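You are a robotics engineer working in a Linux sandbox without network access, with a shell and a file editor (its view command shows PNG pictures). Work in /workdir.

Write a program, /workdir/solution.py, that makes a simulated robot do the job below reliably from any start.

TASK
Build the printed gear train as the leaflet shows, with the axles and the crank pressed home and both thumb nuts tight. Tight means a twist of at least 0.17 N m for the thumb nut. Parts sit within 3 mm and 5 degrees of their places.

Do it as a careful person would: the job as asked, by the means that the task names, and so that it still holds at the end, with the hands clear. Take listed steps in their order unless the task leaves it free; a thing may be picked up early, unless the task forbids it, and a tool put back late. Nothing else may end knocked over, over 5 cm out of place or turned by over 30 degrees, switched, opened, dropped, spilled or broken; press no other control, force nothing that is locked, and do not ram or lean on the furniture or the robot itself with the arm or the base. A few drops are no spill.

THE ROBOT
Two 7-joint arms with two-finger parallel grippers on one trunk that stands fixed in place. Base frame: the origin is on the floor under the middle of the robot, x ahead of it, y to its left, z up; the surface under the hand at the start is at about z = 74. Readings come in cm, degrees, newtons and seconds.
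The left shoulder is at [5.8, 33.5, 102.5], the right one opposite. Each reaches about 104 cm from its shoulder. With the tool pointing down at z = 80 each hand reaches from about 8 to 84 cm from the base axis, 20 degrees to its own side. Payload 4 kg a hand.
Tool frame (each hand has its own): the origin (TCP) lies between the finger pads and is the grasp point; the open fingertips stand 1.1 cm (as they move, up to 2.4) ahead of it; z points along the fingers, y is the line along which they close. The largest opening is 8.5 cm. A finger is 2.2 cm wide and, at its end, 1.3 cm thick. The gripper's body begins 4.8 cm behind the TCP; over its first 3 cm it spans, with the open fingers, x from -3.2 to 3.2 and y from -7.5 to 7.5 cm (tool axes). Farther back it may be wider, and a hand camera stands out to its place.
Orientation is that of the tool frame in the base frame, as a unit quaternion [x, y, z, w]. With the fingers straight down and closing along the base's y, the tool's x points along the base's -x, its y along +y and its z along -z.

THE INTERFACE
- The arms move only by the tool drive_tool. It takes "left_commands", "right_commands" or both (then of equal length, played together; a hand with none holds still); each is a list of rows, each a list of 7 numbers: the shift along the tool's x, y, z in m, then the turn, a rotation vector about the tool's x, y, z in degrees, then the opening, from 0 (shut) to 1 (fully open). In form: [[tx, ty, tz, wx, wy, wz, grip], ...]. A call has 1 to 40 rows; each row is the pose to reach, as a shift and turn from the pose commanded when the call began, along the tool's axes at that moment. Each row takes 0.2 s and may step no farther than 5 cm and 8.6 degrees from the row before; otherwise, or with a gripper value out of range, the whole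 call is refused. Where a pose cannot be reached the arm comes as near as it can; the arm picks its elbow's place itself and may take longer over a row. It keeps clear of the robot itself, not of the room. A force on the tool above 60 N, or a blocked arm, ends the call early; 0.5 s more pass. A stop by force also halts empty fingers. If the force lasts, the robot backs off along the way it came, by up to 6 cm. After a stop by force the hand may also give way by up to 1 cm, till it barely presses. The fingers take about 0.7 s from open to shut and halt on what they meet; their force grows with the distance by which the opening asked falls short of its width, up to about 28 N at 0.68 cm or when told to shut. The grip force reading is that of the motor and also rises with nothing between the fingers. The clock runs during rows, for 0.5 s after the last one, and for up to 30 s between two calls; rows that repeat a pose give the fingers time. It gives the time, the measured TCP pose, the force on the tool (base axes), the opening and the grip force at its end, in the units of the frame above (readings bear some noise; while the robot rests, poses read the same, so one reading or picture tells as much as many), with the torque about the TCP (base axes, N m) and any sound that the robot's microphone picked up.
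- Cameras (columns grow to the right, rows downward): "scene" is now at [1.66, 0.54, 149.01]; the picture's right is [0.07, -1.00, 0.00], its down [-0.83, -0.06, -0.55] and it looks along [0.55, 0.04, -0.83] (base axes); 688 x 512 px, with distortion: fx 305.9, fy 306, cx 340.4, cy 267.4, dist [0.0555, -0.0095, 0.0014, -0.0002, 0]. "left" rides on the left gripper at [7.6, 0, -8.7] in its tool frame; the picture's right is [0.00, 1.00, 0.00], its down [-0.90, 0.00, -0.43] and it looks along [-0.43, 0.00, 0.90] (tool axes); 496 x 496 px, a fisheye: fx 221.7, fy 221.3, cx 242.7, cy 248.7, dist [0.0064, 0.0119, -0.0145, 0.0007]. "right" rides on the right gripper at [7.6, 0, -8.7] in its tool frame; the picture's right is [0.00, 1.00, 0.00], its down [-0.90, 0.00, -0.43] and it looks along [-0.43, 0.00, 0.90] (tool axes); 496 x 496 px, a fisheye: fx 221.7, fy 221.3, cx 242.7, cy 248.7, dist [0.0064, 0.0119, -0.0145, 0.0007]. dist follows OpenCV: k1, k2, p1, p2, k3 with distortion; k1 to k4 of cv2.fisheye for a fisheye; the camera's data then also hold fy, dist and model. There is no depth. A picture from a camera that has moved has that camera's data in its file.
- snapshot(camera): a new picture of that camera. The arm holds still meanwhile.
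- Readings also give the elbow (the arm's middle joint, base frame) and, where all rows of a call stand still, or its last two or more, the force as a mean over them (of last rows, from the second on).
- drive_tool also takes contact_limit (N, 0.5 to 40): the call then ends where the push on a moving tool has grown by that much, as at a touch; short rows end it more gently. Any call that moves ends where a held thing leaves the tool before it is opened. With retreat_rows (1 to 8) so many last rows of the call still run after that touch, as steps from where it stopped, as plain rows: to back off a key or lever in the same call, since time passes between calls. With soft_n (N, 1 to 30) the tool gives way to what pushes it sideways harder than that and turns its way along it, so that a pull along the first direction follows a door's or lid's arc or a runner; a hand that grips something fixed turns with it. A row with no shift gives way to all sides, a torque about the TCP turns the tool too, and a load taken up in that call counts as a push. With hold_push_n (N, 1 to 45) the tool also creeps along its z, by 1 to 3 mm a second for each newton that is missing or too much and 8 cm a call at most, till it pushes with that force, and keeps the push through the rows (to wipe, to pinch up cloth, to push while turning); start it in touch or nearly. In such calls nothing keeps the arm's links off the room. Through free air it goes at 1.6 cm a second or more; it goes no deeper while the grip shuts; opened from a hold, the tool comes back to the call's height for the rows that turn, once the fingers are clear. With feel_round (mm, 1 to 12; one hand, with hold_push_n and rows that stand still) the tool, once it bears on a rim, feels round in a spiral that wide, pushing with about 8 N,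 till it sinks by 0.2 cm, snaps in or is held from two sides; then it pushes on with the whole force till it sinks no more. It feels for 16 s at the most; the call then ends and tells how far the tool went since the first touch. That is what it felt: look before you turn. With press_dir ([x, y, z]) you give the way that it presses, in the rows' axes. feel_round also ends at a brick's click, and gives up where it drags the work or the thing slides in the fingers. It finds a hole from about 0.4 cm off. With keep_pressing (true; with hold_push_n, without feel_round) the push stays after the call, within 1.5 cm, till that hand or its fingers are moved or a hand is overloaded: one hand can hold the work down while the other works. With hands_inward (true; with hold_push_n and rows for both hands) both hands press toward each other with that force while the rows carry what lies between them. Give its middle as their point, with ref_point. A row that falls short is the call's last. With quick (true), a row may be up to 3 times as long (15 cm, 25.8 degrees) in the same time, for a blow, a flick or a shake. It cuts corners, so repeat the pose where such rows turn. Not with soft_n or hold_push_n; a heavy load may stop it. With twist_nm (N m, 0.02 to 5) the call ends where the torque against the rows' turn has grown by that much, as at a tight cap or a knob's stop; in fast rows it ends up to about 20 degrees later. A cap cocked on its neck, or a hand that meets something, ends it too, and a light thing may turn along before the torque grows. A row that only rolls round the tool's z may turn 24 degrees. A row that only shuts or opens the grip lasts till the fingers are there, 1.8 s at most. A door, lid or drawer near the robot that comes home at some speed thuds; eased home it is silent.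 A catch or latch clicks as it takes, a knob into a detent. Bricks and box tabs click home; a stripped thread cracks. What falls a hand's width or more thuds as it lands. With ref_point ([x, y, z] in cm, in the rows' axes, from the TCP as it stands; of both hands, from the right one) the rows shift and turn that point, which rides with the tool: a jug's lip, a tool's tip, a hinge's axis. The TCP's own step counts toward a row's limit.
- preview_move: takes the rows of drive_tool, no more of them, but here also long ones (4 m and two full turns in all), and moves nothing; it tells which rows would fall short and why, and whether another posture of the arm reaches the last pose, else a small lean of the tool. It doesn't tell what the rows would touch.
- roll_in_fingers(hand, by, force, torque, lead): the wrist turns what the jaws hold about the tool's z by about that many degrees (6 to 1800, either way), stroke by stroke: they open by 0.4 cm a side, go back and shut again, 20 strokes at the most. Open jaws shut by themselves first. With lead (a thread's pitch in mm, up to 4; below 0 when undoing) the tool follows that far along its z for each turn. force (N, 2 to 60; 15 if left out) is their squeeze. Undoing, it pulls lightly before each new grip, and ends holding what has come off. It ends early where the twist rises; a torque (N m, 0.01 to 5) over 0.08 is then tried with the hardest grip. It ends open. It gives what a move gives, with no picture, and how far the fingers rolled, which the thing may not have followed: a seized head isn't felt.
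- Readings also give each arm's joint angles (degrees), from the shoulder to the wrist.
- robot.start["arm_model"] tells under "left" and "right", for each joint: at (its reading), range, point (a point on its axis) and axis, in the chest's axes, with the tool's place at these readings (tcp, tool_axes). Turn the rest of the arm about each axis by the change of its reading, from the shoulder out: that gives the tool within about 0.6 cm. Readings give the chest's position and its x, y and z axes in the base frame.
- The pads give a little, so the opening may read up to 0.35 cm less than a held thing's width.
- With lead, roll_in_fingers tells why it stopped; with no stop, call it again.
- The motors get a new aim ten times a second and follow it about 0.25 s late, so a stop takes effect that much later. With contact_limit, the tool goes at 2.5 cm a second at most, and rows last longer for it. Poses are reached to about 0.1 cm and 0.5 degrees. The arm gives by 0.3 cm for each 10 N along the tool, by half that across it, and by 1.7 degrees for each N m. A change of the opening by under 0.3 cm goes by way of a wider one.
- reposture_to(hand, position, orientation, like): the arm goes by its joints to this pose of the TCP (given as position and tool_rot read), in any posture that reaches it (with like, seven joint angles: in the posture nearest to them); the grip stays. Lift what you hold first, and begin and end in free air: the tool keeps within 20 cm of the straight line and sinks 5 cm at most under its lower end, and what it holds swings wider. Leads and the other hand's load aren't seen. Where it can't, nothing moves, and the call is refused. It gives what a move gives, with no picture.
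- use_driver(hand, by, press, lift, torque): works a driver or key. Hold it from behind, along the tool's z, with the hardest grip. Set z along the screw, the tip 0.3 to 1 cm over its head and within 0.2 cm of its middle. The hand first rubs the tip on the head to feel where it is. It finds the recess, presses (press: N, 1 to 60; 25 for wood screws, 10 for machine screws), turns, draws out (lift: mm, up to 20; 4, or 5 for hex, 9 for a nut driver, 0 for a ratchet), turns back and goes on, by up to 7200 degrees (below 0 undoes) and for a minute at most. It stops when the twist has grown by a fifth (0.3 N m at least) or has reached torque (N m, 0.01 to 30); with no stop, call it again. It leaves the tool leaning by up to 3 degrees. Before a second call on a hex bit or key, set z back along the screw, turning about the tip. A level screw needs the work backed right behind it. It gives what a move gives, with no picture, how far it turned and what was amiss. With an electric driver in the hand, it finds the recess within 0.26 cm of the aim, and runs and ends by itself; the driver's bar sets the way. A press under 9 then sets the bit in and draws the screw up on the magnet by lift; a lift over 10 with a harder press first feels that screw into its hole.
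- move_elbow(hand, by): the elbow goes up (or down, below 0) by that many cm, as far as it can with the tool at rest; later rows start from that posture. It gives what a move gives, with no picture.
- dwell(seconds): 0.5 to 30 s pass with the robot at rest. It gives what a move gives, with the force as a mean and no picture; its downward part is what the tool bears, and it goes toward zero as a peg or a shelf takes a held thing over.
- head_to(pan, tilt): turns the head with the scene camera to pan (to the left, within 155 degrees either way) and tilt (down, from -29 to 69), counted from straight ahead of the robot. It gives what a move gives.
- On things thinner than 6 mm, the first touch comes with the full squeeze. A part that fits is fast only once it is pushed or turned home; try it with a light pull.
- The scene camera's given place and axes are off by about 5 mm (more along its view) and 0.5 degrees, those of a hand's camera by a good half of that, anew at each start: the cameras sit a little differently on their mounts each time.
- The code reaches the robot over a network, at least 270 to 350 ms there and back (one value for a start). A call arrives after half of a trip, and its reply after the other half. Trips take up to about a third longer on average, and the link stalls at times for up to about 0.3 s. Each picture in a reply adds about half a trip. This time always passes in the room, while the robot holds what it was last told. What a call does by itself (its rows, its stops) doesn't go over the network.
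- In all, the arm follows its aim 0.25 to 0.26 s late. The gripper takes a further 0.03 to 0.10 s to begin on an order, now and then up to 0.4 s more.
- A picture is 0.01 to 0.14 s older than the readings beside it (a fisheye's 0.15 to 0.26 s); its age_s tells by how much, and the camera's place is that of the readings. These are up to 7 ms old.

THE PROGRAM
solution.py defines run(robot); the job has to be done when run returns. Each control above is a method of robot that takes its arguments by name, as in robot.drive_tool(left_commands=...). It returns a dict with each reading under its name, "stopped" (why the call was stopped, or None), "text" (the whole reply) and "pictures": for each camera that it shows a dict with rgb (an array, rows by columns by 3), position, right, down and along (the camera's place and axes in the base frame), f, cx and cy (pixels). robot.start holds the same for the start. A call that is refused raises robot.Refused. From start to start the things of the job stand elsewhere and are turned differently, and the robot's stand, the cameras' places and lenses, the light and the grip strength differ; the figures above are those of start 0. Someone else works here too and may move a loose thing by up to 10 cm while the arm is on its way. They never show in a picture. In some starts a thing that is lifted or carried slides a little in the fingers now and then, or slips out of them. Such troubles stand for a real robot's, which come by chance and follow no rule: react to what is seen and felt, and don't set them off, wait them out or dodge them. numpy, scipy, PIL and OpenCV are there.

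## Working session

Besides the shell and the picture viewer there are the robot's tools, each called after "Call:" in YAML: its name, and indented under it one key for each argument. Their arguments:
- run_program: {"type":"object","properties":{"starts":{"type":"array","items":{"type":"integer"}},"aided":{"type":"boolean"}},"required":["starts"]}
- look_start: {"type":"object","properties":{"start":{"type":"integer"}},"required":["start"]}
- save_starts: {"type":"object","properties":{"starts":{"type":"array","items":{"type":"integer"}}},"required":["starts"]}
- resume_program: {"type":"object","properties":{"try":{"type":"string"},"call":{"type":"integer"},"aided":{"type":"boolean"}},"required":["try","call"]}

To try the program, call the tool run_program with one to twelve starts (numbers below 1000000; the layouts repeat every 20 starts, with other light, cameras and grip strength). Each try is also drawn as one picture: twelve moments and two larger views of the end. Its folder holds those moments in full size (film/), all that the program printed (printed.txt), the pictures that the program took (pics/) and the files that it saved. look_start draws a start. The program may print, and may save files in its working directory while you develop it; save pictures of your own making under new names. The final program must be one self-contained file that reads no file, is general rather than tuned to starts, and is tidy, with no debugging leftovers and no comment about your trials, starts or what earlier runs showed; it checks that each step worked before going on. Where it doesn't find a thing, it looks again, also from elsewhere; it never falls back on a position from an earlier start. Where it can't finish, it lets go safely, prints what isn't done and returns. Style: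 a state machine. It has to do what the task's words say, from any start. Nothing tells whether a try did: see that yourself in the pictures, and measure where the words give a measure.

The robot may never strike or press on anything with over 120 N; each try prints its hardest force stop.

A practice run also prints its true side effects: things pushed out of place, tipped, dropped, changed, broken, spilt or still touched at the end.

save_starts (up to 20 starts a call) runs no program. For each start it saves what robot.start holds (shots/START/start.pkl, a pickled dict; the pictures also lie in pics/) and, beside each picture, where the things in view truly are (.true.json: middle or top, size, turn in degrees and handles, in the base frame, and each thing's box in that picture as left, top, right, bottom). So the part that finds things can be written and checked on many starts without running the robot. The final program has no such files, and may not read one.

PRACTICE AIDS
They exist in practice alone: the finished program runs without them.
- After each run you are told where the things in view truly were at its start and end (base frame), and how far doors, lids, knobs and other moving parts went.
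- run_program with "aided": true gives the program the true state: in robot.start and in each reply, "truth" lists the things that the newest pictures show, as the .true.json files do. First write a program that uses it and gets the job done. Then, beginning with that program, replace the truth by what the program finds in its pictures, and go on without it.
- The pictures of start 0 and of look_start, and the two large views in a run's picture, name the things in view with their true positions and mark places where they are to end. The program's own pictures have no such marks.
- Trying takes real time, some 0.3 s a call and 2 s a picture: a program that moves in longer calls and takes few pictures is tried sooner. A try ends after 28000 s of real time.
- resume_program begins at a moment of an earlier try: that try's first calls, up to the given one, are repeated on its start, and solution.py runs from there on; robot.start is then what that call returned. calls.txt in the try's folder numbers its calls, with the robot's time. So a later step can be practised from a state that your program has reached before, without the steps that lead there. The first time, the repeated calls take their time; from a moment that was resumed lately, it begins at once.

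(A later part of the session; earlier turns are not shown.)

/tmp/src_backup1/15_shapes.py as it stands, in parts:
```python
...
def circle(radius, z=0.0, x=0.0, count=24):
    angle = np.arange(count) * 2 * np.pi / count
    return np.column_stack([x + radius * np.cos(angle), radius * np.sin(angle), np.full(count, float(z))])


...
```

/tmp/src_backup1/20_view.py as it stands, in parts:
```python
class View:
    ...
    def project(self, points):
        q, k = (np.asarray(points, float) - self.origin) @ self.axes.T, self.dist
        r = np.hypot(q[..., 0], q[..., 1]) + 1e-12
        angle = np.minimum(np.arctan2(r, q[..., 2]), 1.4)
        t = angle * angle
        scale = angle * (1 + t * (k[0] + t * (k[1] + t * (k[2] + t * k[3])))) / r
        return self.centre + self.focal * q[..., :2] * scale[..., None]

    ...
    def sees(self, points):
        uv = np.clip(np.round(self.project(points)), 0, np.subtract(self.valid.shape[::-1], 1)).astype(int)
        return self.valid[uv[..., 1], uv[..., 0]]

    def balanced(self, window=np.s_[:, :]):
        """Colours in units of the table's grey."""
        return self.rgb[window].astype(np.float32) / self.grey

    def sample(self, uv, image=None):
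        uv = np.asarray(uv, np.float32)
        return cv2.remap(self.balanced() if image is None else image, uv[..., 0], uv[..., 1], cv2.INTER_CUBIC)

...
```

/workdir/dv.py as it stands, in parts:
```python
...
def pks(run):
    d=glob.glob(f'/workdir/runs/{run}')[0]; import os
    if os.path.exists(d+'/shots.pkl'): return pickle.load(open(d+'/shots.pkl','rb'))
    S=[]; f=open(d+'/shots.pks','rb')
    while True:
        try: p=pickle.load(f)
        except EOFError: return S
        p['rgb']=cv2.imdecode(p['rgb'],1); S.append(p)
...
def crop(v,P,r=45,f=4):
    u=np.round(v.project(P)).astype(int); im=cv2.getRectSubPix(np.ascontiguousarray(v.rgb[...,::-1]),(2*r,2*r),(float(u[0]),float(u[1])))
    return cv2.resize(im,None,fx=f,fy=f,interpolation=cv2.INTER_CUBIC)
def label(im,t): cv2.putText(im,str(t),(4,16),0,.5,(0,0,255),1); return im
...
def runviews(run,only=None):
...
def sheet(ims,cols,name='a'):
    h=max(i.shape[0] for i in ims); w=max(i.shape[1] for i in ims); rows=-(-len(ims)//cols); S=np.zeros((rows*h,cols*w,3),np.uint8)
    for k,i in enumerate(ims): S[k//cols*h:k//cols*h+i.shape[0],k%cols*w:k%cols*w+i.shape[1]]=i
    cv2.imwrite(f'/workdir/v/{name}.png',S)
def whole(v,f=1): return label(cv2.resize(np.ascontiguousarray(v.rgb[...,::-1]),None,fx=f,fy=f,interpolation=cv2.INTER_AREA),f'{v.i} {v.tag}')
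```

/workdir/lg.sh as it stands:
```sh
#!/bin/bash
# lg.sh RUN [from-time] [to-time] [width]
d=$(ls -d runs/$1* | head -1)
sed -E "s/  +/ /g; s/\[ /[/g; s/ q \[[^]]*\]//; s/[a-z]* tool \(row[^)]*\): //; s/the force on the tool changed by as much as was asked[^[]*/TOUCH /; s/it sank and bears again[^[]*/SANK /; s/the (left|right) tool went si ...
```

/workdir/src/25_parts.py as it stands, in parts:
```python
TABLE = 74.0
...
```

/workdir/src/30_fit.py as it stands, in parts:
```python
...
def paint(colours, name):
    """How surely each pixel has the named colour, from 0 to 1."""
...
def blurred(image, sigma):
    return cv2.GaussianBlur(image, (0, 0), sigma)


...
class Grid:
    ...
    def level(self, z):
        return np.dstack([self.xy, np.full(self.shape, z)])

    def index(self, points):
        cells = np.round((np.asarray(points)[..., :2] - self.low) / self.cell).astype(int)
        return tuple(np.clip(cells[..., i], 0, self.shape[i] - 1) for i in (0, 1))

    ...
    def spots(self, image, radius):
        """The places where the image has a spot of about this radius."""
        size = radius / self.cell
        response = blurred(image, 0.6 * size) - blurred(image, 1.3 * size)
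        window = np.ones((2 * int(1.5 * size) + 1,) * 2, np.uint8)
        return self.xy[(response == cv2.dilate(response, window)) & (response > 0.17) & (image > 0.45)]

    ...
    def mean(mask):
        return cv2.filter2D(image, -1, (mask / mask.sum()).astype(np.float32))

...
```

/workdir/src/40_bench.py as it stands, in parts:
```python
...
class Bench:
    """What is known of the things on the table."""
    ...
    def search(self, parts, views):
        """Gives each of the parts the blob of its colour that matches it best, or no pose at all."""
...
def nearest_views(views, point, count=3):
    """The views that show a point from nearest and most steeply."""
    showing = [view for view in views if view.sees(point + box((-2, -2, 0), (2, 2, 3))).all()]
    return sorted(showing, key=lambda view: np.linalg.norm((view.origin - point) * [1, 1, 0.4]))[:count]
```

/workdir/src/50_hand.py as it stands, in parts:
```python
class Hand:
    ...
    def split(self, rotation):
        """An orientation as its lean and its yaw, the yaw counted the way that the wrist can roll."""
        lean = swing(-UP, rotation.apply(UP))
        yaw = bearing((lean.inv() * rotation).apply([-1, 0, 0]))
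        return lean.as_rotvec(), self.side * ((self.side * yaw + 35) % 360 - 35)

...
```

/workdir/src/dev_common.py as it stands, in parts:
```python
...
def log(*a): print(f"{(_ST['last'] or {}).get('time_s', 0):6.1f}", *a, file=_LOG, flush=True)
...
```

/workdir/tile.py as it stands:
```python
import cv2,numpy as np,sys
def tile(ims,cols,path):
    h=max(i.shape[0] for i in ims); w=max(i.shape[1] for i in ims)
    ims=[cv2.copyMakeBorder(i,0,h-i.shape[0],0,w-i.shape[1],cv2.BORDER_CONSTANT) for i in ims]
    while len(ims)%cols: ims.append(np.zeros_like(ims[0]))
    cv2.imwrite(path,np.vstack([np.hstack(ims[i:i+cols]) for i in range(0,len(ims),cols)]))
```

```bash
cd /workdir; for a in "44 826 918" "48 912 1001" "52 775 859"; do ./lg.sh 016_start$a 190 | grep -vE "== (choose|find|lay|rec)|snap" | sed -E 's/stopped in row ([0-9]+) \([a-z ]*\)/r\1/; s/ w 2\.[0-9]+//'; echo; done
```

```text
 828.7 l 13 [36.65 18.94 85.41] F [0. -0.7 0.3] M [-0.03 0. -0.02] 
 830.8 l 2 [36.66 18.82 84.58] F [0. 0.2 0.7] M [-0.03 -0.03 0.01] 
 830.8 base [36.69 18.81 74. ] -83.46 true ([36.6, 18.9, 77.9], -83.0) held [-0.01 -0.04 2.31] [-180. -0.17 -0.16] goal [36.65 18.8 82.06]
 835.0 l 17 {cl: 2} [36.69 18.79 83.89] F [-0.8 -0.6 0.4] M [-0.06 0.08 0.15] 
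 843.9 l 40 [36.6 18.77 83.64] F [0. -0.1 -0.1] M [-0.01 -0.03 0.04] 
 845.9 l 5 [36.64 18.81 83.39] F [0. 0.1 -1.4] M [-0.01 -0.01 0.02] 
 847.5 l 3 [36.67 18.8 83.4 ] F [-0.6 -1.2 -1.5] M [-0.02 -0.01 -0.01] 
 849.4 l 20 {cl: 3} [36.59 18.75 83.19] F [-0.5 -0.1 -0.1] M [-0.03 0.01 0. ] r5: TOUCH 
 858.2 l 40 [36.71 18.86 83.08] F [-2.4 0.2 4.9] M [-0.25 -0.02 -0.1 ] 
 860.0 l 13 {cl: 3} [36.71 18.84 82.99] F [0. 0.2 0.6] M [-0.02 0.01 -0.01] r4: TOUCH 
 868.9 l 40 [36.68 18.78 82.96] F [-0.4 1.3 8.1] M [-0.1 -0.03 0. ] 
 870.2 l 9 {cl: 3} [36.62 18.77 82.95] F [0.2 0.9 1. ] M [-0.07 0. -0.01] r2: TOUCH 
 879.2 l 40 [36.69 18.81 82.89] F [-2.2 1. 12.6] M [0.08 0.04 0.17] 
 880.5 l 7 {cl: 3} [36.68 18.81 82.86] F [-0.4 0.3 -0.4] M [0.03 -0.03 0. ] r2: TOUCH 
 889.4 l 40 [36.61 18.81 82.18] F [0.2 0.1 0.4] M [0.07 0. 0.03] 
 889.4 !! TROUBLE Trouble the bridge does not go down over the axles
 889.4 GAP lay_bridge bridge 0.12
 892.1 l 9 {cl: 10} [36.6 18.82 85.47] F [-0.3 0. -1. ] M [0. 0. 0.] 
 892.1 == offer bridge
 893.4 l 2 [36.58 18.8 85.58] F [-0.3 0.6 -0.6] M [-0.03 -0.02 0. ] 
 895.5 l 2 [36.61 18.78 84.74] F [-0.1 0.1 -0.9] M [0. -0.01 0. ] 
 895.5 base [36.69 18.81 74. ] -83.47 true ([36.6, 18.9, 77.9], -83.0) held [-0.05 -0.05 2.31] [180. 0.17 0.54] goal [36.65 18.77 82.06]
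 900.2 l 19 {cl: 2} [36.71 18.84 83.82] F [-2.1 -0.7 -0.9] M [-0.02 0.01 0.01] 
 909.2 l 40 [36.64 18.75 83.57] F [0.2 1. -0.4] M [0.01 0. -0.01] 
 911.1 l 5 [36.73 18.79 83.28] F [1.2 -0.2 -0.9] M [0.02 0. 0.01] 
 912.5 l 3 [36.74 18.79 83.29] F [0.4 0.4 0. ] M [0. 0. -0.02] 
 916.9 l 18 {cl: 3} [36.61 18.78 82.15] F [-0.6 -0.2 -0.1] M [0.07 -0.05 0.01] r17: TOUCH 
 916.9 GAP lay_bridge bridge 0.09
 916.9 == check bridge

 912.4 r 2 [45.92 -3.73 84.63] F [-0.4 -0.3 -0.7] M [0. 0. 0.03] 
 913.5 r 1 [45.94 -3.74 84.59] F [-0.3 -0.1 -1.3] M [-0.01 0.03 -0.03] 
 913.5 base [45.98 -3.77 74. ] -91.35 true ([46.0, -3.7, 77.9], -91.0) held [-0.04 0.02 2.25] [-0.03 179.9 0. ] goal [45.96 -3.73 82. ]
 918.0 r 18 {cl: 2} [46.04 -3.71 83.67] F [-0.2 -0.4 0.4] M [0.01 0.03 0. ] 
 927.0 r 40 [45.98 -3.72 83.33] F [-0.5 -0.2 0.2] M [0. 0.01 0.05] 
 928.6 r 4 [45.97 -3.74 83.2 ] F [0.1 1. -0.4] M [0.03 -0.02 0.02] 
 930.2 r 3 [45.97 -3.75 83.19] F [-0.3 -0.3 -1. ] M [-0.02 0.01 0.01] 
 932.2 r 18 {cl: 3} [45.98 -3.76 83.08] F [-0.4 -0.8 1. ] M [-0.1 0.01 0.01] r5: TOUCH 
 941.1 r 40 [45.95 -3.68 83. ] F [1.1 -0.3 4.1] M [-0.29 0.01 -0.02] 
 942.7 r 12 {cl: 3} [45.92 -3.7 82.99] F [-0.7 0.1 0.8] M [-0.05 0.01 -0.05] r3: TOUCH 
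 951.5 r 40 [46.04 -3.72 83. ] F [-0.2 0.6 7.4] M [-0.24 0. 0. ] 
 953.3 r 10 {cl: 3} [46.04 -3.74 83.02] F [1.4 -0.2 0.1] M [-0.02 0. 0. ] r4: TOUCH 
 962.2 r 40 [45.94 -3.66 82.97] F [0.2 0.1 8.9] M [-0.36 -0.02 0. ] 
 963.5 r 8 {cl: 3} [45.95 -3.73 83. ] F [0. 0. 1.] M [-0.03 0. -0.02] r2: TOUCH 
 972.4 r 40 [46.05 -3.67 82.94] F [0.6 -0.6 10.2] M [-0.36 0.02 0.03] 
 972.4 !! TROUBLE Trouble the bridge does not go down over the axles
 972.4 GAP lay_bridge bridge 0.94
 974.8 r 8 {cl: 10} [45.96 -3.74 85.47] F [0.2 -0.2 0.2] M [0. 0. 0.01] 
 974.8 == offer bridge
 976.1 r 2 [45.95 -3.75 85.44] F [0. 0.7 -0.7] M [0.02 0.01 0.01] 
 978.2 r 2 [45.93 -3.78 84.65] F [0.2 -0.8 -1.6] M [0.01 0.04 0. ] 
 978.2 base [45.98 -3.74 74. ] -91.37 true ([46.0, -3.7, 77.9], -91.0) held [0. -0.02 2.25] [-0.08 179.3 -0. ] goal [46. -3.77 82. ]
 983.0 r 19 {cl: 2} [45.98 -3.8 83.76] F [0.4 0.1 -0.2] M [0.05 -0.03 -0.05] 
 991.9 r 40 [46. -3.78 83.48] F [0.7 -0.2 0. ] M [0.02 0.01 0.04] 
 993.9 r 5 [46.02 -3.79 83.23] F [0. -0.6 -0.5] M [-0.02 0. -0.02] 
 995.4 r 3 [46.02 -3.79 83.25] F [0.3 0.1 -0.5] M [0.01 0.01 0.03] 
1000.1 r 19 {cl: 3} [45.98 -3.75 82.03] F [0.5 0.2 0.9] M [-0.12 0.02 0.01] r19: TOUCH 
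1000.1 GAP lay_bridge bridge 0.03
1000.1 == check bridge

 777.5 r 19 {cl: 2} [42.21 -6.02 83.7 ] F [-0.1 -0.6 0. ] M [-0.01 -0.01 0.01] 
 786.4 r 40 [42.19 -5.98 83.27] F [-0.6 -0.2 0. ] M [-0.01 -0.02 0. ] 
 787.9 r 3 [42.2 -5.92 83.22] F [0.6 -0.9 0.1] M [-0.01 0.04 0.01] 
 789.3 r 3 [42.2 -5.92 83.22] F [-0.7 -1. -1.1] M [-0.01 0. 0.02] 
 791.1 r 20 {cl: 3} [42.22 -5.91 83.11] F [0.6 -0.4 0.1] M [-0.01 0.04 0. ] r5: TOUCH 
 799.9 r 40 [42.12 -6.01 82.98] F [2.1 0.8 4.6] M [-0.11 -0.04 0.01] 
 801.5 r 14 {cl: 3} [42.13 -6.05 82.99] F [1.4 -0.6 1.6] M [0. 0. 0.04] r4: TOUCH 
 810.4 r 40 [42.08 -5.92 82.95] F [0.3 0.7 7.9] M [-0.11 -0.06 0.05] 
 812.0 r 11 {cl: 3} [42.08 -5.95 82.97] F [0.3 0.2 1.3] M [-0.02 0.01 0.03] r4: TOUCH 
 820.8 r 40 [42.21 -5.9 82.94] F [0. -1.5 8.7] M [-0.02 0.03 0.11] 
 822.1 r 9 {cl: 3} [42.19 -5.93 82.96] F [0.1 -1.1 1.6] M [-0.01 -0.01 0.07] r2: TOUCH 
 831.0 r 40 [42.23 -5.91 82.93] F [-1.4 -0.9 10.2] M [-0.01 -0.01 0.11] 
 831.0 !! TROUBLE Trouble the bridge does not go down over the axles
 831.0 GAP lay_bridge bridge 1.06
 833.4 r 8 {cl: 10} [42.32 -6.06 85.33] F [-0.1 -0.8 -0.3] M [-0.03 0. -0.01] 
 833.4 == offer bridge
 834.7 r 2 [42.2 -6.07 85.42] F [0. -0.6 -0.3] M [-0.01 0. 0.02] 
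 836.7 r 2 [42.16 -6.11 84.45] F [-0.3 0.5 -0.9] M [-0.01 -0.02 -0.01] 
 836.7 base [42.2 -6.11 74. ] -84.75 true ([42.2, -6.1, 77.9], -85.0) held [-0.13 0.02 2.12] [0.19 178.82 0. ] goal [42.16 -6.03 81.87]
 841.1 r 18 {cl: 2} [42.14 -6.01 83.8 ] F [-0.2 -0.3 -1.1] M [0.03 0. 0. ] 
 850.0 r 40 [42.13 -6.06 83.5 ] F [1.3 -0.3 0. ] M [0.01 -0.03 0.02] 
 851.8 r 5 [42.12 -5.99 83.32] F [0.2 0.5 -0.2] M [0.01 -0.04 -0.05] 
 853.4 r 3 [42.14 -6. 83.33] F [-0.2 -0.8 -0.6] M [0. -0.03 -0.01] 
 858.5 r 21 {cl: 3} [42.18 -5.99 81.99] F [0.9 0. 0.1] M [0. 0.01 0. ] r21: TOUCH 
 858.5 GAP lay_bridge bridge 0.12
 858.5 == check bridge
```

```bash
cd /workdir; for a in "57 880 1040" "54 770 978" "50 1085 1103" "50 1300 1335"; do ./lg.sh 016_start$a 420 | grep -vE "== (choose|find|lay|rec)|snap" | sed -E "s/stopped in row ([0-9]+) \([a-z ]*\)/r\1/; s/\{'by[^}]*\}//; s/the torque grew[^[]*/TQ /"; echo; done; grep -h "^ *[0-9.]* *[lr] roll" runs/016_start44/log.txt | head -4 | cut -c1-600
```

```text
 880.8 r 1 [34.57 -27.76 78.64] F [-0.3 -0.5 0.5] M [-0.02 0.03 0. ] w 3.68 
 883.1 r 7 {cl: 4} [34.59 -27.74 76.68] F [-0.5 -0.1 -0.2] M [-0.01 -0.02 0.02] w 3.68 
 884.6 r 2 [34.58 -27.75 76.72] F [-0.1 0.5 1.6] M [0. -0.02 -0.01] w 2.41 
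 886.1 r 3 {cl: 12} [34.56 -27.8 78.03] F [-0.1 0. -0.2] M [0. 0.03 0. ] w 2.41 
 886.1 grasp right Hold(width=2.35, height=0.25, x=0.0, slack=90.0, for_fitting=True) 0 True 1.0
 886.1 == offer thumb nut 1
 889.3 r 11 [26.41 -13.87 85.78] F [-0.7 0. 0.5] M [0.03 0.02 0.04] w 2.41 
 891.3 r 2 [26.47 -13.89 85.1 ] F [1.6 0.6 -0.7] M [0.02 0.02 -0.03] w 2.41 
 891.3 base [29.84 -2.42 74. ] 73.55 true ([29.8, -2.4, 77.9], 74.0) held [-0.03 0. 2.72] [127.28 127.28 0. ] goal [26.45 -13.9 83.27]
 891.3 == enter thumb nut 1
 894.2 r 10 {cl: 2.5} [26.48 -13.83 84.28] F [-0.3 -0.3 -1.1] M [0.01 -0.02 -0.01] w 2.41 
 894.2 GAP enter thumb nut 1 1.01
 894.2 == screw thumb nut 1
 958.9 r roll_in_fingers  [26.47 -13.9 84.15] F [0.2 0.1 -0.6] M [-0.01 -0.02 0.01] w 3.54 ['fingers rolled: 970.0', 'strokes: 6']
1036.7 r roll_in_fingers  [26.42 -13.94 84.38] F [0.1 -1.1 0.3] M [0.05 0.03 -0.01] w 0.0 the grip shut on nothing ['fingers rolled: 732.0', 'strokes: 6']
1036.7 !! TROUBLE Lost the thumb nut 1 does not run down: the grip shut on nothing
1038.4 r 2 [26.42 -13.94 84.38] F [-0.5 -0.1 -0.2] M [-0.01 0. 0.02] w 3.39 
1039.8 r 2 [26.5 -13.96 86.07] F [-0.9 0.4 0. ] M [-0.02 0.02 0.01] w 3.39 
1039.8 == survey thumb nut 1

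 771.2 l 15 [46.19 11.23 85.91] F [-0.4 0.4 0.3] M [0.01 0. -0.01] w 2.41 
 773.1 l 2 [46.02 11.37 85.02] F [0.1 -0.4 -0.1] M [-0.04 0.01 0. ] w 2.41 
 774.1 l 1 [46.1 11.26 85.04] F [0.1 0.3 0.2] M [0.01 -0.01 0.01] w 2.41 
 775.2 l 1 [46.09 11.27 85.02] F [0. -0.9 -0.7] M [0.01 -0.01 -0.02] w 2.41 
 776.3 l 1 [46.21 11.24 85.02] F [0.6 -0.9 0.7] M [0.02 -0.01 -0.02] w 2.41 
 776.3 base [46.51 -0.68 74. ] -88.47 true ([46.5, -0.7, 77.9], -88.0) held [-0.11 0. 2.66] [127.28 -127.28 0. ] goal [46.19 11.21 83.21]
 776.3 == enter thumb nut 1
 779.1 l 10 {cl: 2.5} [46.12 11.2 84.01] F [0.6 0.1 0.3] M [0.03 0.04 0.04] w 2.41 
 779.1 GAP enter thumb nut 1 0.8
 779.1 == screw thumb nut 1
 839.9 l roll_in_fingers  [46.16 11.31 83.98] F [0. 0.8 0.5] M [0. 0.01 -0.02] w 3.55 ['fingers rolled: 870.0', 'strokes: 6']
 910.0 l roll_in_fingers  [46.15 11.26 83.75] F [-0.2 0.6 0.7] M [-0.05 0.02 0. ] w 3.55 ['fingers rolled: 900.0', 'strokes: 6']
 961.6 l roll_in_fingers  [46.15 11.25 83.8 ] F [0.3 0. -1.2] M [0.02 -0.02 -0.01] w 3.55 the twist at the wrist rose to the torque asked for ['fingers rolled: 500.0', 'strokes: 5']
 961.6 == tighten thumb nut 1
 963.4 l 2 [46.15 11.27 83.83] F [0.3 -0.9 0.4] M [0.14 -0.05 -0.06] w 2.42 
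 964.8 l 3 [46.15 11.27 83.83] F [0.6 -0.8 -0.7] M [0.05 0.03 -0.02] w 2.42 
 964.8 TW shut [0.05 0.03 -0.02] -26.23828926690003
 966.2 l 20 {'twist_nm': 0.2} [46.16 11.27 83.83] F [-0.4 1. 0.2] M [0.02 0.03 -0.08] w 2.42 r4: TQ 
 967.7 l 3 [46.16 11.27 83.83] F [-0.8 -0.1 0.3] M [0.18 -0.07 -0.08] w 2.42 
 967.7 TW 0.2 r4: TQ [0.02 0.03 -0.08] [0.18 -0.07 -0.08] -26.49
 969.1 l 3 [46.15 11.27 83.83] F [0.8 -0.3 0. ] M [0.04 0.05 -0.18] w 2.42 
 969.1 TW back [0.04 0.05 -0.18] -26.24
 973.9 l 20 {'twist_nm': 0.28} [46.15 11.28 83.83] F [-0.2 -0.8 0.7] M [0.13 -0.08 -0.08] w 2.42 r12: TQ 
 975.5 l 3 [46.15 11.28 83.83] F [0.5 -0.4 -0.5] M [0.19 -0.06 0. ] w 2.42 
 975.5 TW 0.28 r12: TQ [0.13 -0.08 -0.08] [0.19 -0.06 0. ] -29.66
 976.9 l 3 [46.15 11.28 83.83] F [-0.2 -0.4 -0.1] M [-0.05 -0.02 -0.13] w 2.42 
 976.9 TW back [-0.05 -0.02 -0.13] -29.55
 976.9 == check thumb nut 1

1085.8 l 2 [31.11 16.21 83.34] F [-0.3 0.1 0.6] M [-0.04 0.02 0.03] w 2.39 
1087.3 l 3 [31.11 16.21 83.34] F [1. 0.1 0.6] M [-0.02 -0.01 -0.01] w 2.39 
1087.3 TW shut [-0.02 -0.01 -0.01] 69.22361273582622
1088.8 l 20 {'twist_nm': 0.2} [31.11 16.22 83.34] F [0.9 0.3 0.3] M [0.09 0.17 0.02] w 2.35 r3: TQ 
1090.3 l 3 [31.11 16.22 83.34] F [0.2 -1.2 0.2] M [0.05 0. 0.01] w 2.35 
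1090.3 TW 0.2 r3: TQ [0.09 0.17 0.02] [0.05 0. 0.01] 68.4
1091.8 l 3 [31.1 16.22 83.34] F [3.2 0.2 0.3] M [0.12 -0.04 -0.21] w 2.35 
1091.8 TW back [0.12 -0.04 -0.21] 68.65
1099.0 l 20 {'twist_nm': 0.28} [31.12 16.25 83.35] F [0.5 0. 0.3] M [0.07 0.12 0.13] w 2.35 
1100.5 l 3 [31.12 16.25 83.35] F [0. -0.9 -0.6] M [0.13 0.18 0.05] w 2.35 
1100.5 TW 0.28 None [0.07 0.12 0.13] [0.13 0.18 0.05] 61.18
1102.0 l 3 [31.12 16.25 83.35] F [2.8 -0.7 1. ] M [0.14 0.09 -0.05] w 2.35 
1102.0 TW back [0.14 0.09 -0.05] 61.08
1102.0 == check thumb nut 1

1312.2 l roll_in_fingers  [28.96 -7.68 83.57] F [0.9 0.2 -0.1] M [-0.01 -0.02 -0.04] w 3.54 the twist at the wrist rose to the torque asked for ['fingers rolled: 501.0', 'strokes: 5']
1312.2 == tighten thumb nut 2
1313.8 l 2 [28.95 -7.68 83.57] F [0.3 -0.6 0.7] M [0.07 -0.11 -0.01] w 2.37 
1315.3 l 3 [28.95 -7.68 83.57] F [-0.5 -0.9 0.5] M [0.14 -0.17 -0.04] w 2.37 
1315.3 TW shut [0.14 -0.17 -0.04] 304.5629967436333
1317.0 l 20 {'twist_nm': 0.2} [28.95 -7.68 83.57] F [-0.2 -1.1 -0.7] M [0.11 -0.09 -0.13] w 2.37 r4: TQ 
1318.5 l 3 [28.95 -7.68 83.57] F [-0.6 -1.2 0.3] M [0.09 -0.14 -0.16] w 2.37 
1318.5 TW 0.2 r4: TQ [0.11 -0.09 -0.13] [0.09 -0.14 -0.16] 303.79
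1319.9 l 3 [28.96 -7.68 83.57] F [-2.6 0.3 0.1] M [0.13 -0.12 -0.17] w 2.37 
1319.9 TW back [0.13 -0.12 -0.17] 304.05
1319.9 == check thumb nut 2
1321.3 l 2 [29.01 -7.68 83.58] F [0.6 -0.5 0.3] M [-0.02 -0.01 0. ] w 3.44 
1322.6 l 2 [29.08 -7.78 86.03] F [0.9 0. -0.2] M [0.02 -0.04 -0.04] w 3.44 
1322.6 !! TROUBLE Trouble the base is not where it was
1322.6 CHECK thumb nut 2 0.09704021682780706 0.8360488798370672
1324.7 l 2 [29.07 -7.8 85.99] F [-0.1 0.3 -0.6] M [0.01 -0.01 0.01] w 4.53 
1324.7 == survey thumb nut 2
1327.8 l 21 [32.33 0.65 86.15] F [0.6 -0.1 -0.2] M [0.01 0. 0.03] w 8.52 ['left hand out of reach, approached as far as the arm can: row 9 (row 9: joint 6, 7 at its end (1 is at the shoulder); short by 1.2 cm and 8.0 degrees)']
1327.8 !! TROUBLE Refused row 1 steps farther than a row can; nothing moved
1327.8 base (array([30.13, 4.23, 74. ]), -95.29) mounts [-0.067 -0.075 -0.435 0.006 0.869 0.192] [0.065 -0.365 0.111 -0.477 0.266 -0.109] [-0.08 -0.04 0. ]
1327.8 axle 1 (array([46.22, 17.32, 74.5 ]), 0, 0) 
1327.8 axle 2 (array([45.99, 13.73, 74.5 ]), 0, 0) 
1327.8 axle 3 (array([45.68, 10.14, 74.5 ]), 0, 0) 
1327.8 axle 4 (array([45.41, 6.59, 74.5 ]), 0, 0) 
1327.8 axle 5 (array([45.14, 3. , 74.5 ]), 0, 0) 
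1327.8 green spacer (array([26.16, -21.73, 74. ]), 0, 0) 0.6580426625389375
1327.8 blue spacer (array([56.36, 5.87, 74. ]), 0, 0) 0.7937534460369577
1327.8 purple spacer (array([34.28, -13.78, 74. ]), 0, 0) 0.7477448832799689
1327.8 pinion (array([30.76, 22.55, 74. ]), 0, 0) 0.81940736093485
1327.8 yellow gear (array([47.05, -27.05, 74. ]), 0, 0) 0.867964638640162
1327.8 green gear (array([49.94, 31.49, 74. ]), 0, 0) 0.8636732503085311
1327.8 blue gear (array([33.64, -27.66, 74. ]), 0, 0) 0.8753957060699754
1327.8 output gear (array([37.73, 30.51, 74. ]), 0, 0) 0.8819683910348742
1327.8 pillar 1 (array([38.24, 5.65, 74. ]), 0, 0) 0.8005488731536543
1327.8 pillar 2 (array([29.09, -17.55, 74. ]), 0, 0) 0.7595358970826775
1327.8 bridge (array([50.36, 4.03, 75.52]), 0, -94) 
1327.8 thumb nut 1 (array([37.22, 33.6 , 74. ]), 0, 0) 0.8340372855691498
1327.8 thumb nut 2 (array([21.86, -21.32, 74. ]), 0, 0) 0.6555646249975224
1327.8 crank (array([38.61, -0.17, 74. ]), 0, 0) 0.8844301765929162
1329.4 l 2 [32.33 0.64 86.17] F [0.7 -0.2 0.1] M [-0.05 -0.01 -0.02] w 8.52 
1329.4 == survey thumb nut 2
1330.6 l 21 [32.19 0.74 86.17] F [0.4 -0.1 -0.3] M [0.01 0. 0. ] w 8.52 ['left hand out of reach, approached as far as the arm can: row 1 (row 1: joint 6, 7 at its end (1 is at the shoulder); short by 1.3 cm and 8.0 degrees)']
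1330.6 !! TROUBLE Refused the rows must be a list of 1 to 40 entries
1330.6 base (array([30.13, 4.23, 74. ]), -95.29) mounts [-0.067 -0.075 -0.435 0.006 0.869 0.192] [0.065 -0.365 0.111 -0.477 0.266 -0.109] [-0.08 -0.04 0. ]
1330.6 axle 1 (array([46.22, 17.32, 74.5 ]), 0, 0) 
1330.6 axle 2 (array([45.99, 13.73, 74.5 ]), 0, 0) 
1330.6 axle 3 (array([45.68, 10.14, 74.5 ]), 0, 0) 
1330.6 axle 4 (array([45.41, 6.59, 74.5 ]), 0, 0) 
1330.6 axle 5 (array([45.14, 3. , 74.5 ]), 0, 0) 
1330.6 green spacer (array([26.16, -21.73, 74. ]), 0, 0) 0.6580426625389375
1330.6 blue spacer (array([56.36, 5.87, 74. ]), 0, 0) 0.7937534460369577
1330.6 purple spacer (array([34.28, -13.78, 74. ]), 0, 0) 0.7477448832799689
1330.6 pinion (array([30.76, 22.55, 74. ]), 0, 0) 0.81940736093485
1330.6 yellow gear (array([47.05, -27.05, 74. ]), 0, 0) 0.867964638640162
1330.6 green gear (array([49.94, 31.49, 74. ]), 0, 0) 0.8636732503085311
1330.6 blue gear (array([33.64, -27.66, 74. ]), 0, 0) 0.8753957060699754
1330.6 output gear (array([37.73, 30.51, 74. ]), 0, 0) 0.8819683910348742
1330.6 pillar 1 (array([38.24, 5.65, 74. ]), 0, 0) 0.8005488731536543
1330.6 pillar 2 (array([29.09, -17.55, 74. ]), 0, 0) 0.7595358970826775
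1330.6 bridge (array([50.36, 4.03, 75.52]), 0, -94) 
1330.6 thumb nut 1 (array([37.22, 33.6 , 74. ]), 0, 0) 0.8340372855691498
1330.6 thumb nut 2 (array([21.86, -21.32, 74. ]), 0, 0) 0.6555646249975224
1330.6 crank (array([38.61, -0.17, 74. ]), 0, 0) 0.8844301765929162
1332.2 l 2 [32.19 0.74 86.17] F [0.1 0.6 0.3] M [-0.02 0.02 -0.01] w 8.52 
1332.2 == survey thumb nut 2
1333.3 l 21 [32.2 0.84 86.17] F [0.5 0.4 0.2] M [0.02 -0.01 0. ] w 8.52 ['left hand out of reach, approached as far as the arm can: row 1 (row 1: joint 6, 7 at its end (1 is at the shoulder); short by 1.2 cm and 8.0 degrees)']
1333.3 !! TROUBLE Refused the rows must be a list of 1 to 40 entries
1333.3 base (array([30.13, 4.23, 74. ]), -95.29) mounts [-0.067 -0.075 -0.435 0.006 0.869 0.192] [0.065 -0.365 0.111 -0.477 0.266 -0.109] [-0.08 -0.04 0. ]
1333.3 axle 1 (array([46.22, 17.32, 74.5 ]), 0, 0) 
1333.3 axle 2 (array([45.99, 13.73, 74.5 ]), 0, 0) 
1333.3 axle 3 (array([45.68, 10.14, 74.5 ]), 0, 0) 
1333.3 axle 4 (array([45.41, 6.59, 74.5 ]), 0, 0) 
1333.3 axle 5 (array([45.14, 3. , 74.5 ]), 0, 0) 
1333.3 green spacer (array([26.16, -21.73, 74. ]), 0, 0) 0.6580426625389375
1333.3 blue spacer (array([56.36, 5.87, 74. ]), 0, 0) 0.7937534460369577
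1333.3 purple spacer (array([34.28, -13.78, 74. ]), 0, 0) 0.7477448832799689
1333.3 pinion (array([30.76, 22.55, 74. ]), 0, 0) 0.81940736093485
1333.3 yellow gear (array([47.05, -27.05, 74. ]), 0, 0) 0.867964638640162
1333.3 green gear (array([49.94, 31.49, 74. ]), 0, 0) 0.8636732503085311
1333.3 blue gear (array([33.64, -27.66, 74. ]), 0, 0) 0.8753957060699754
1333.3 output gear (array([37.73, 30.51, 74. ]), 0, 0) 0.8819683910348742
1333.3 pillar 1 (array([38.24, 5.65, 74. ]), 0, 0) 0.8005488731536543
1333.3 pillar 2 (array([29.09, -17.55, 74. ]), 0, 0) 0.7595358970826775
1333.3 bridge (array([50.36, 4.03, 75.52]), 0, -94) 
1333.3 thumb nut 1 (array([37.22, 33.6 , 74. ]), 0, 0) 0.8340372855691498
1333.3 thumb nut 2 (array([21.86, -21.32, 74. ]), 0, 0) 0.6555646249975224
1333.3 crank (array([38.61, -0.17, 74. ]), 0, 0) 0.8844301765929162
1335.0 l 2 [32.2 0.83 86.17] F [-0.6 -0.2 0.9] M [0. -0.01 0. ] w 8.52 
1335.0 == survey thumb nut 2

1008.0   l roll_in_fingers {'by': 1800, 'torque': 0.25, 'lead': 1.0} [35.24 30.74 83.57] F [-0.4 -0.5  0.3] M [-0.01  0.01  0.01] w 3.54 q [-46  45 -76 130  58  54 175]  ['fingers rolled: 880.0', 'strokes: 6']
1078.1   l roll_in_fingers {'by': 1800, 'torque': 0.25, 'lead': 1.0} [35.16 30.82 83.4 ] F [-0.3  0.7 -0.5] M [0.01 0.01 0.  ] w 3.54 q [-45  46 -75 129  58  54 175]  ['fingers rolled: 900.0', 'strokes: 6']
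1126.0   l roll_in_fingers {'by': 1800, 'torque': 0.25, 'lead': 1.0} [35.17 30.77 83.33] F [ 0.6 -0.5  0.6] M [0.03 0.01 0.03] w 3.54 q [-24  25 -36 130  26  32  62] the twist at the wrist rose to the torque asked for ['fingers rolled: 373.0', 'strokes: 5']
1230.7   l roll_in_fingers {'by': 1800, 'torque': 0.25, 'lead': 1.0} [37.94  7.03 83.63] F [1.1 0.5 0. ] M [ 0.01 -0.01 -0.01] w 3.58 q [  0  50 -66 108  54  60 164]  ['fingers rolled: 890.0', 'strokes: 6']
```

```bash
cd /workdir; cat > t13.py <<'E'
from dv import *
import re
ims=[]
def survey_shots(s,k):
    L=open(f'runs/016_start{s}/log.txt').read().split('\n'); out=[];cur=None
    for l in L:
        if '== survey' in l: cur=[]; out.append(cur)
        m=re.search(r'snap (\d+) \w+ survey',l)
        if m: cur.append(int(m[1]))
    return out[k]
for s,k,p in ((53,1,(32.9,-0.9,74.5)),(48,0,None)):
    idx=survey_shots(s,k); V=[v for v in runviews(f'016_start{s}',idx) if v]
    if p is None:
        T={(t['name'],tuple(t['centre'])) for v in V for t in v.truth if 'double' in t['name']}; print(T)
        print([l for l in open(f'runs/016_start{s}/log.txt') if 'gear (' in l or 'gear None' in l][:12])
        continue
    for v in nearest_views(V,np.array(p),4): ims.append(label(crop(v,np.array(p),50,3),v.i))
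V=runviews('016_start48',survey_shots(48,0)); V=[v for v in V if v]
ims+=[whole(v,0.6) for v in V[:8]]
sheet(ims,4)
E
python3 t13.py
```

```text
{('double gear', (49.2, 18.8, 74.9)), ('double gear', (62.9, -28.7, 74.9)), ('double gear', (47.2, -32.9, 74.9))}
['  70.7     yellow gear None \n', '  70.7     green gear (array([49.17, 18.74, 74.  ]), 0, 0) 0.8684204321853712\n', '  70.7     blue gear (array([ 47.15, -32.95,  74.  ]), 0, 0) 0.8650929198864058\n', '  70.7     output gear (array([55.18, 27.61, 74.  ]), 0, 0) 0.8590571549008212\n', ' 479.3     yellow gear None \n', ' 479.3     green gear (array([49.16, 18.75, 74.  ]), 0, 0) 0.8652743538713007\n', ' 479.3     blue gear (array([ 47.14, -32.96,  74.  ]), 0, 0) 0.855763387843375\n', ' 479.3     output gear (array([55.17, 27.62, 74.  ]), 0, 0) 0.8541950779448821\n', ' 554.7     yellow gear (array([ 62.88, -28.75,  74.  ]), 0, 0) 0.8542525628500267\n', ' 554.7     green gear (array([49.18, 18.73, 74.  ]), 0, 0) 0.8715420977525975\n', ' 554.7     blue gear (array([ 47.13, -32.94,  74.  ]), 0, 0) 0.8671605156503838\n', ' 554.7     output gear (array([55.18, 27.6 , 74.  ]), 0, 0) 0.8585271673392016\n']
```

View /workdir/v/a.png

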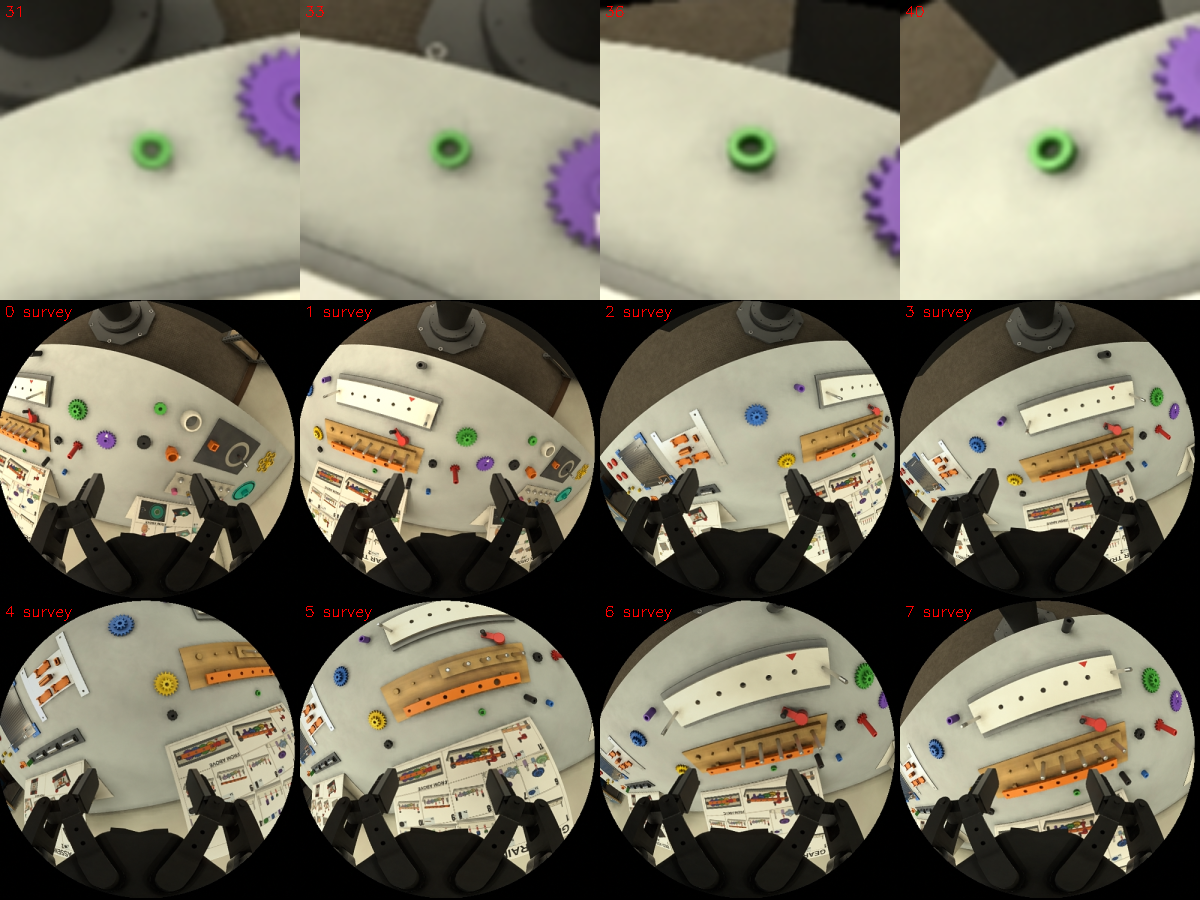

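```bash
cd /workdir; cat >> dv.py <<'E'
def survey_shots(run,k):
    import re
    L=open(glob.glob(f'/workdir/runs/{run}*')[0]+'/log.txt').read().split('\n'); out=[];cur=None
    for l in L:
        if '== survey' in l: cur=[]; out.append(cur)
        m=re.search(r'snap (\d+) \w+ survey',l)
        if m: cur.append(int(m[1]))
    return out if k is None else out[k]
def survey_views(run,k): return [v for v in runviews(run,survey_shots(run,k)) if v]
E
cat > t13.py <<'E'
from dv import *
g=Bench().grid; level=g.level(TABLE+.6)
for s,k,p,c,r in ((53,1,(32.9,-0.9,74.5),'green',1),(48,0,(62.9,-28.7,74.9),'yellow',2.52)):
    V=survey_views(f'016_start{s}',k); p=np.array(p)
    for v in V:
        if v.sees(p):
            pts=circle(r*0.6,0,0,12)+p; col=v.sample(v.project(pts)[None]); hsv=cv2.cvtColor(col,cv2.COLOR_RGB2HSV)[0]
            print(v.i,round(np.linalg.norm(v.origin-p)),np.median(hsv,0),paint(col,c).mean().round(2),v.grey)
    seen=[v.sees(level) for v in V]
    vote=(sum(v.sample(v.project(level),paint(v.balanced(),c))*s for v,s in zip(V,seen))/np.maximum(sum(seen),1)).astype(np.float32)
    size=r/g.cell; resp=blurred(vote,.6*size)-blurred(vote,1.3*size); i=g.index(p)
    print('vote',vote[i],'resp',resp[i], g.spots(vote,r))
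E
python3 t13.py
```

```text
31 30 [116.28   0.41   0.95] 0.99 [203. 201. 175.]
33 30 [117.2    0.39   1.03] 0.93 [172. 169. 146.]
36 26 [117.39   0.36   1.03] 0.87 [192. 189. 163.]
37 26 [115.65   0.37   0.9 ] 0.87 [206. 203. 176.]
40 26 [116.68   0.38   1.09] 0.88 [208. 205. 179.]
41 26 [116.03   0.39   0.95] 0.91 [211. 209. 182.]
vote 0.12552492 resp 0.36880922 [[38.1 47.1]
 [38.4 29.1]]
1 54 [47.26  0.89  1.16] 0.9 [182. 175. 148.]
2 39 [47.63  0.96  0.98] 1.0 [186. 185. 161.]
3 44 [47.47  0.89  1.06] 1.0 [181. 180. 157.]
4 29 [46.41  0.83  1.07] 1.0 [165. 164. 142.]
5 35 [46.72  0.81  1.07] 1.0 [180. 179. 155.]
8 38 [47.47  0.92  1.08] 0.83 [159. 158. 137.]
10 44 [47.34  0.92  1.  ] 0.99 [171. 171. 148.]
13 38 [47.69  0.85  1.11] 1.0 [194. 187. 158.]
14 38 [47.83  0.9   1.1 ] 1.0 [190. 182. 155.]
17 41 [48.1   0.9   1.05] 0.91 [204. 195. 166.]
vote 0.5330931 resp 0.44548422 []
```

```bash
cd /workdir; ./lg.sh 016_start41 755 852 200 | grep -vE "array|None|snap|== (choose|find)" | sed -n '1,12p;38,70p' | cut -c1-170; cat > t13.py <<'E'
from dv import *
import re
ims=[]
for s,t0,t1,name in ((41,825,850,'output gear'),(46,845,884,'bridge pillar'),(51,540,590,'double gear'),(51,700,760,'output gear')):
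    S=pks(f'016_start{s}'); idx=[i for i,p in enumerate(S) if t0<p['t']<t1 and 'find' in p['tag']][:4]
    for v in runviews(f'016_start{s}',idx):
        if v:
            T=[t for t in v.truth if t['name']==name]; t=min(T,key=lambda t:np.linalg.norm(np.array(t['centre'])-v.origin))
            ims.append(label(crop(v,np.array(t['centre']),90,1.7),f"{s} {v.i} {t['centre']} {t['tilt']}"))
sheet(ims,4)
E
python3 t13.py
```

```text
 756.3 l 6 {cl: 4} [45.2 30.54 76.28] F [0.5 0.5 0.4] M [0.02 0. -0.03] w 6.73 
 758.0 l 2 [45.17 30.53 76.33] F [0.9 0.6 1.1] M [0. 0.02 0. ] w 5.46 
 759.6 l 3 {cl: 12} [45.19 30.6 77.52] F [0.2 -0.3 -0.5] M [0.04 0. 0.01] w 5.46 
 759.6 grasp left Hold(width=5.4, height=0.15, x=0.0, slack=90.0, for_fitting=True) 0 True 0.4
 759.6 == offer output gear
 764.3 l 17 [36.67 0.23 84.18] F [-0.2 -0.5 -0.3] M [-0.03 0.02 -0.02] w 0.0 stopped in row 17 (left hand): the held thing left the tool; the commanded pose is now the me
 764.3 !! TROUBLE Slipped a part slipped out of the left hand
 764.3 base [35.29 7.73 74. ] -78.51 true ([35.3, 7.7, 77.9], -79.0) held [-0.01 0. 2.33] [142.8 -109.58 0. ] goal [36.79 0.37 80.98]
 764.3 == recover output gear
 766.1 l 2 [36.68 0.23 84.15] F [-0.1 -0.3 -0.4] M [0.01 0.02 0.02] w 6.39 
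 767.3 l 2 [36.66 0.22 85.96] F [0.2 0.2 0.1] M [0.02 0.01 -0.02] w 6.39 
 767.3 == survey output gear
 850.2 !! TROUBLE Lost the fingers met something beside the output gear
 850.2 grasp right Hold(width=5.4, height=0.15, x=0.0, slack=90.0, for_fitting=True) -133 False 39.4
 850.2 == recover output gear
 851.6 r 2 [40.15 -1.42 79.93] F [0.1 -0.6 0.8] M [0. -0.01 -0.01] w 7.83 
```

View /workdir/v/a.png

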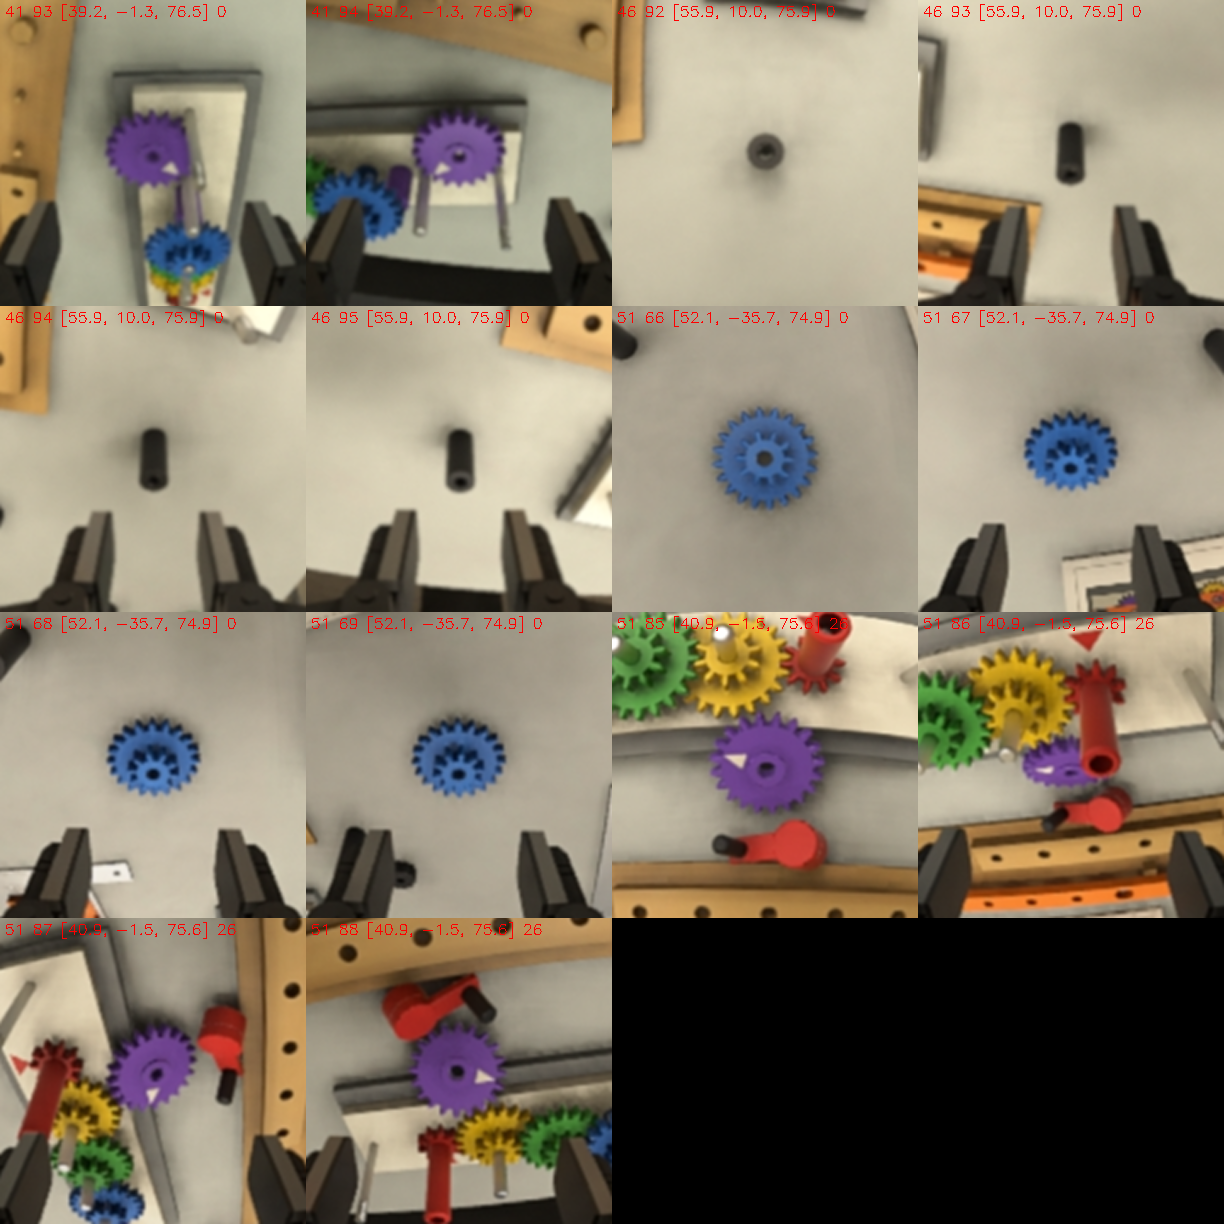

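```bash
cd /workdir; cat > t13.py <<'E'
from dv import *
ims=[]
for s,idx in ((54,[19,23,25]),(58,[19,23]),(41,[21]),(44,[21]),(52,[23])):
    for v in runviews(f'016_start{s}',idx):
        if v: ims.append(label(crop(v,v.tool([0,0,1.5]),65,2.4),f'{s} {v.i} {v.tag}'))
S=pks('016_start58'); n=0
for i,p in enumerate(S):
    T=[t for t in p['truth'] or [] if 'axle' in t['name'] and t['tilt']>45 and t['tilt']<135]
    if T and n<8 and i%3==0:
        v=runviews('016_start58',[i])[i]; c=np.array(T[0]['centre'])
        if v.sees(c) and np.linalg.norm(c-v.origin)<28: ims.append(label(crop(v,c,65,2.4),f"{i} {c} {T[0]['tilt']}")); n+=1
sheet(ims,4)
E
python3 t13.py
```

```text
(no output)
```

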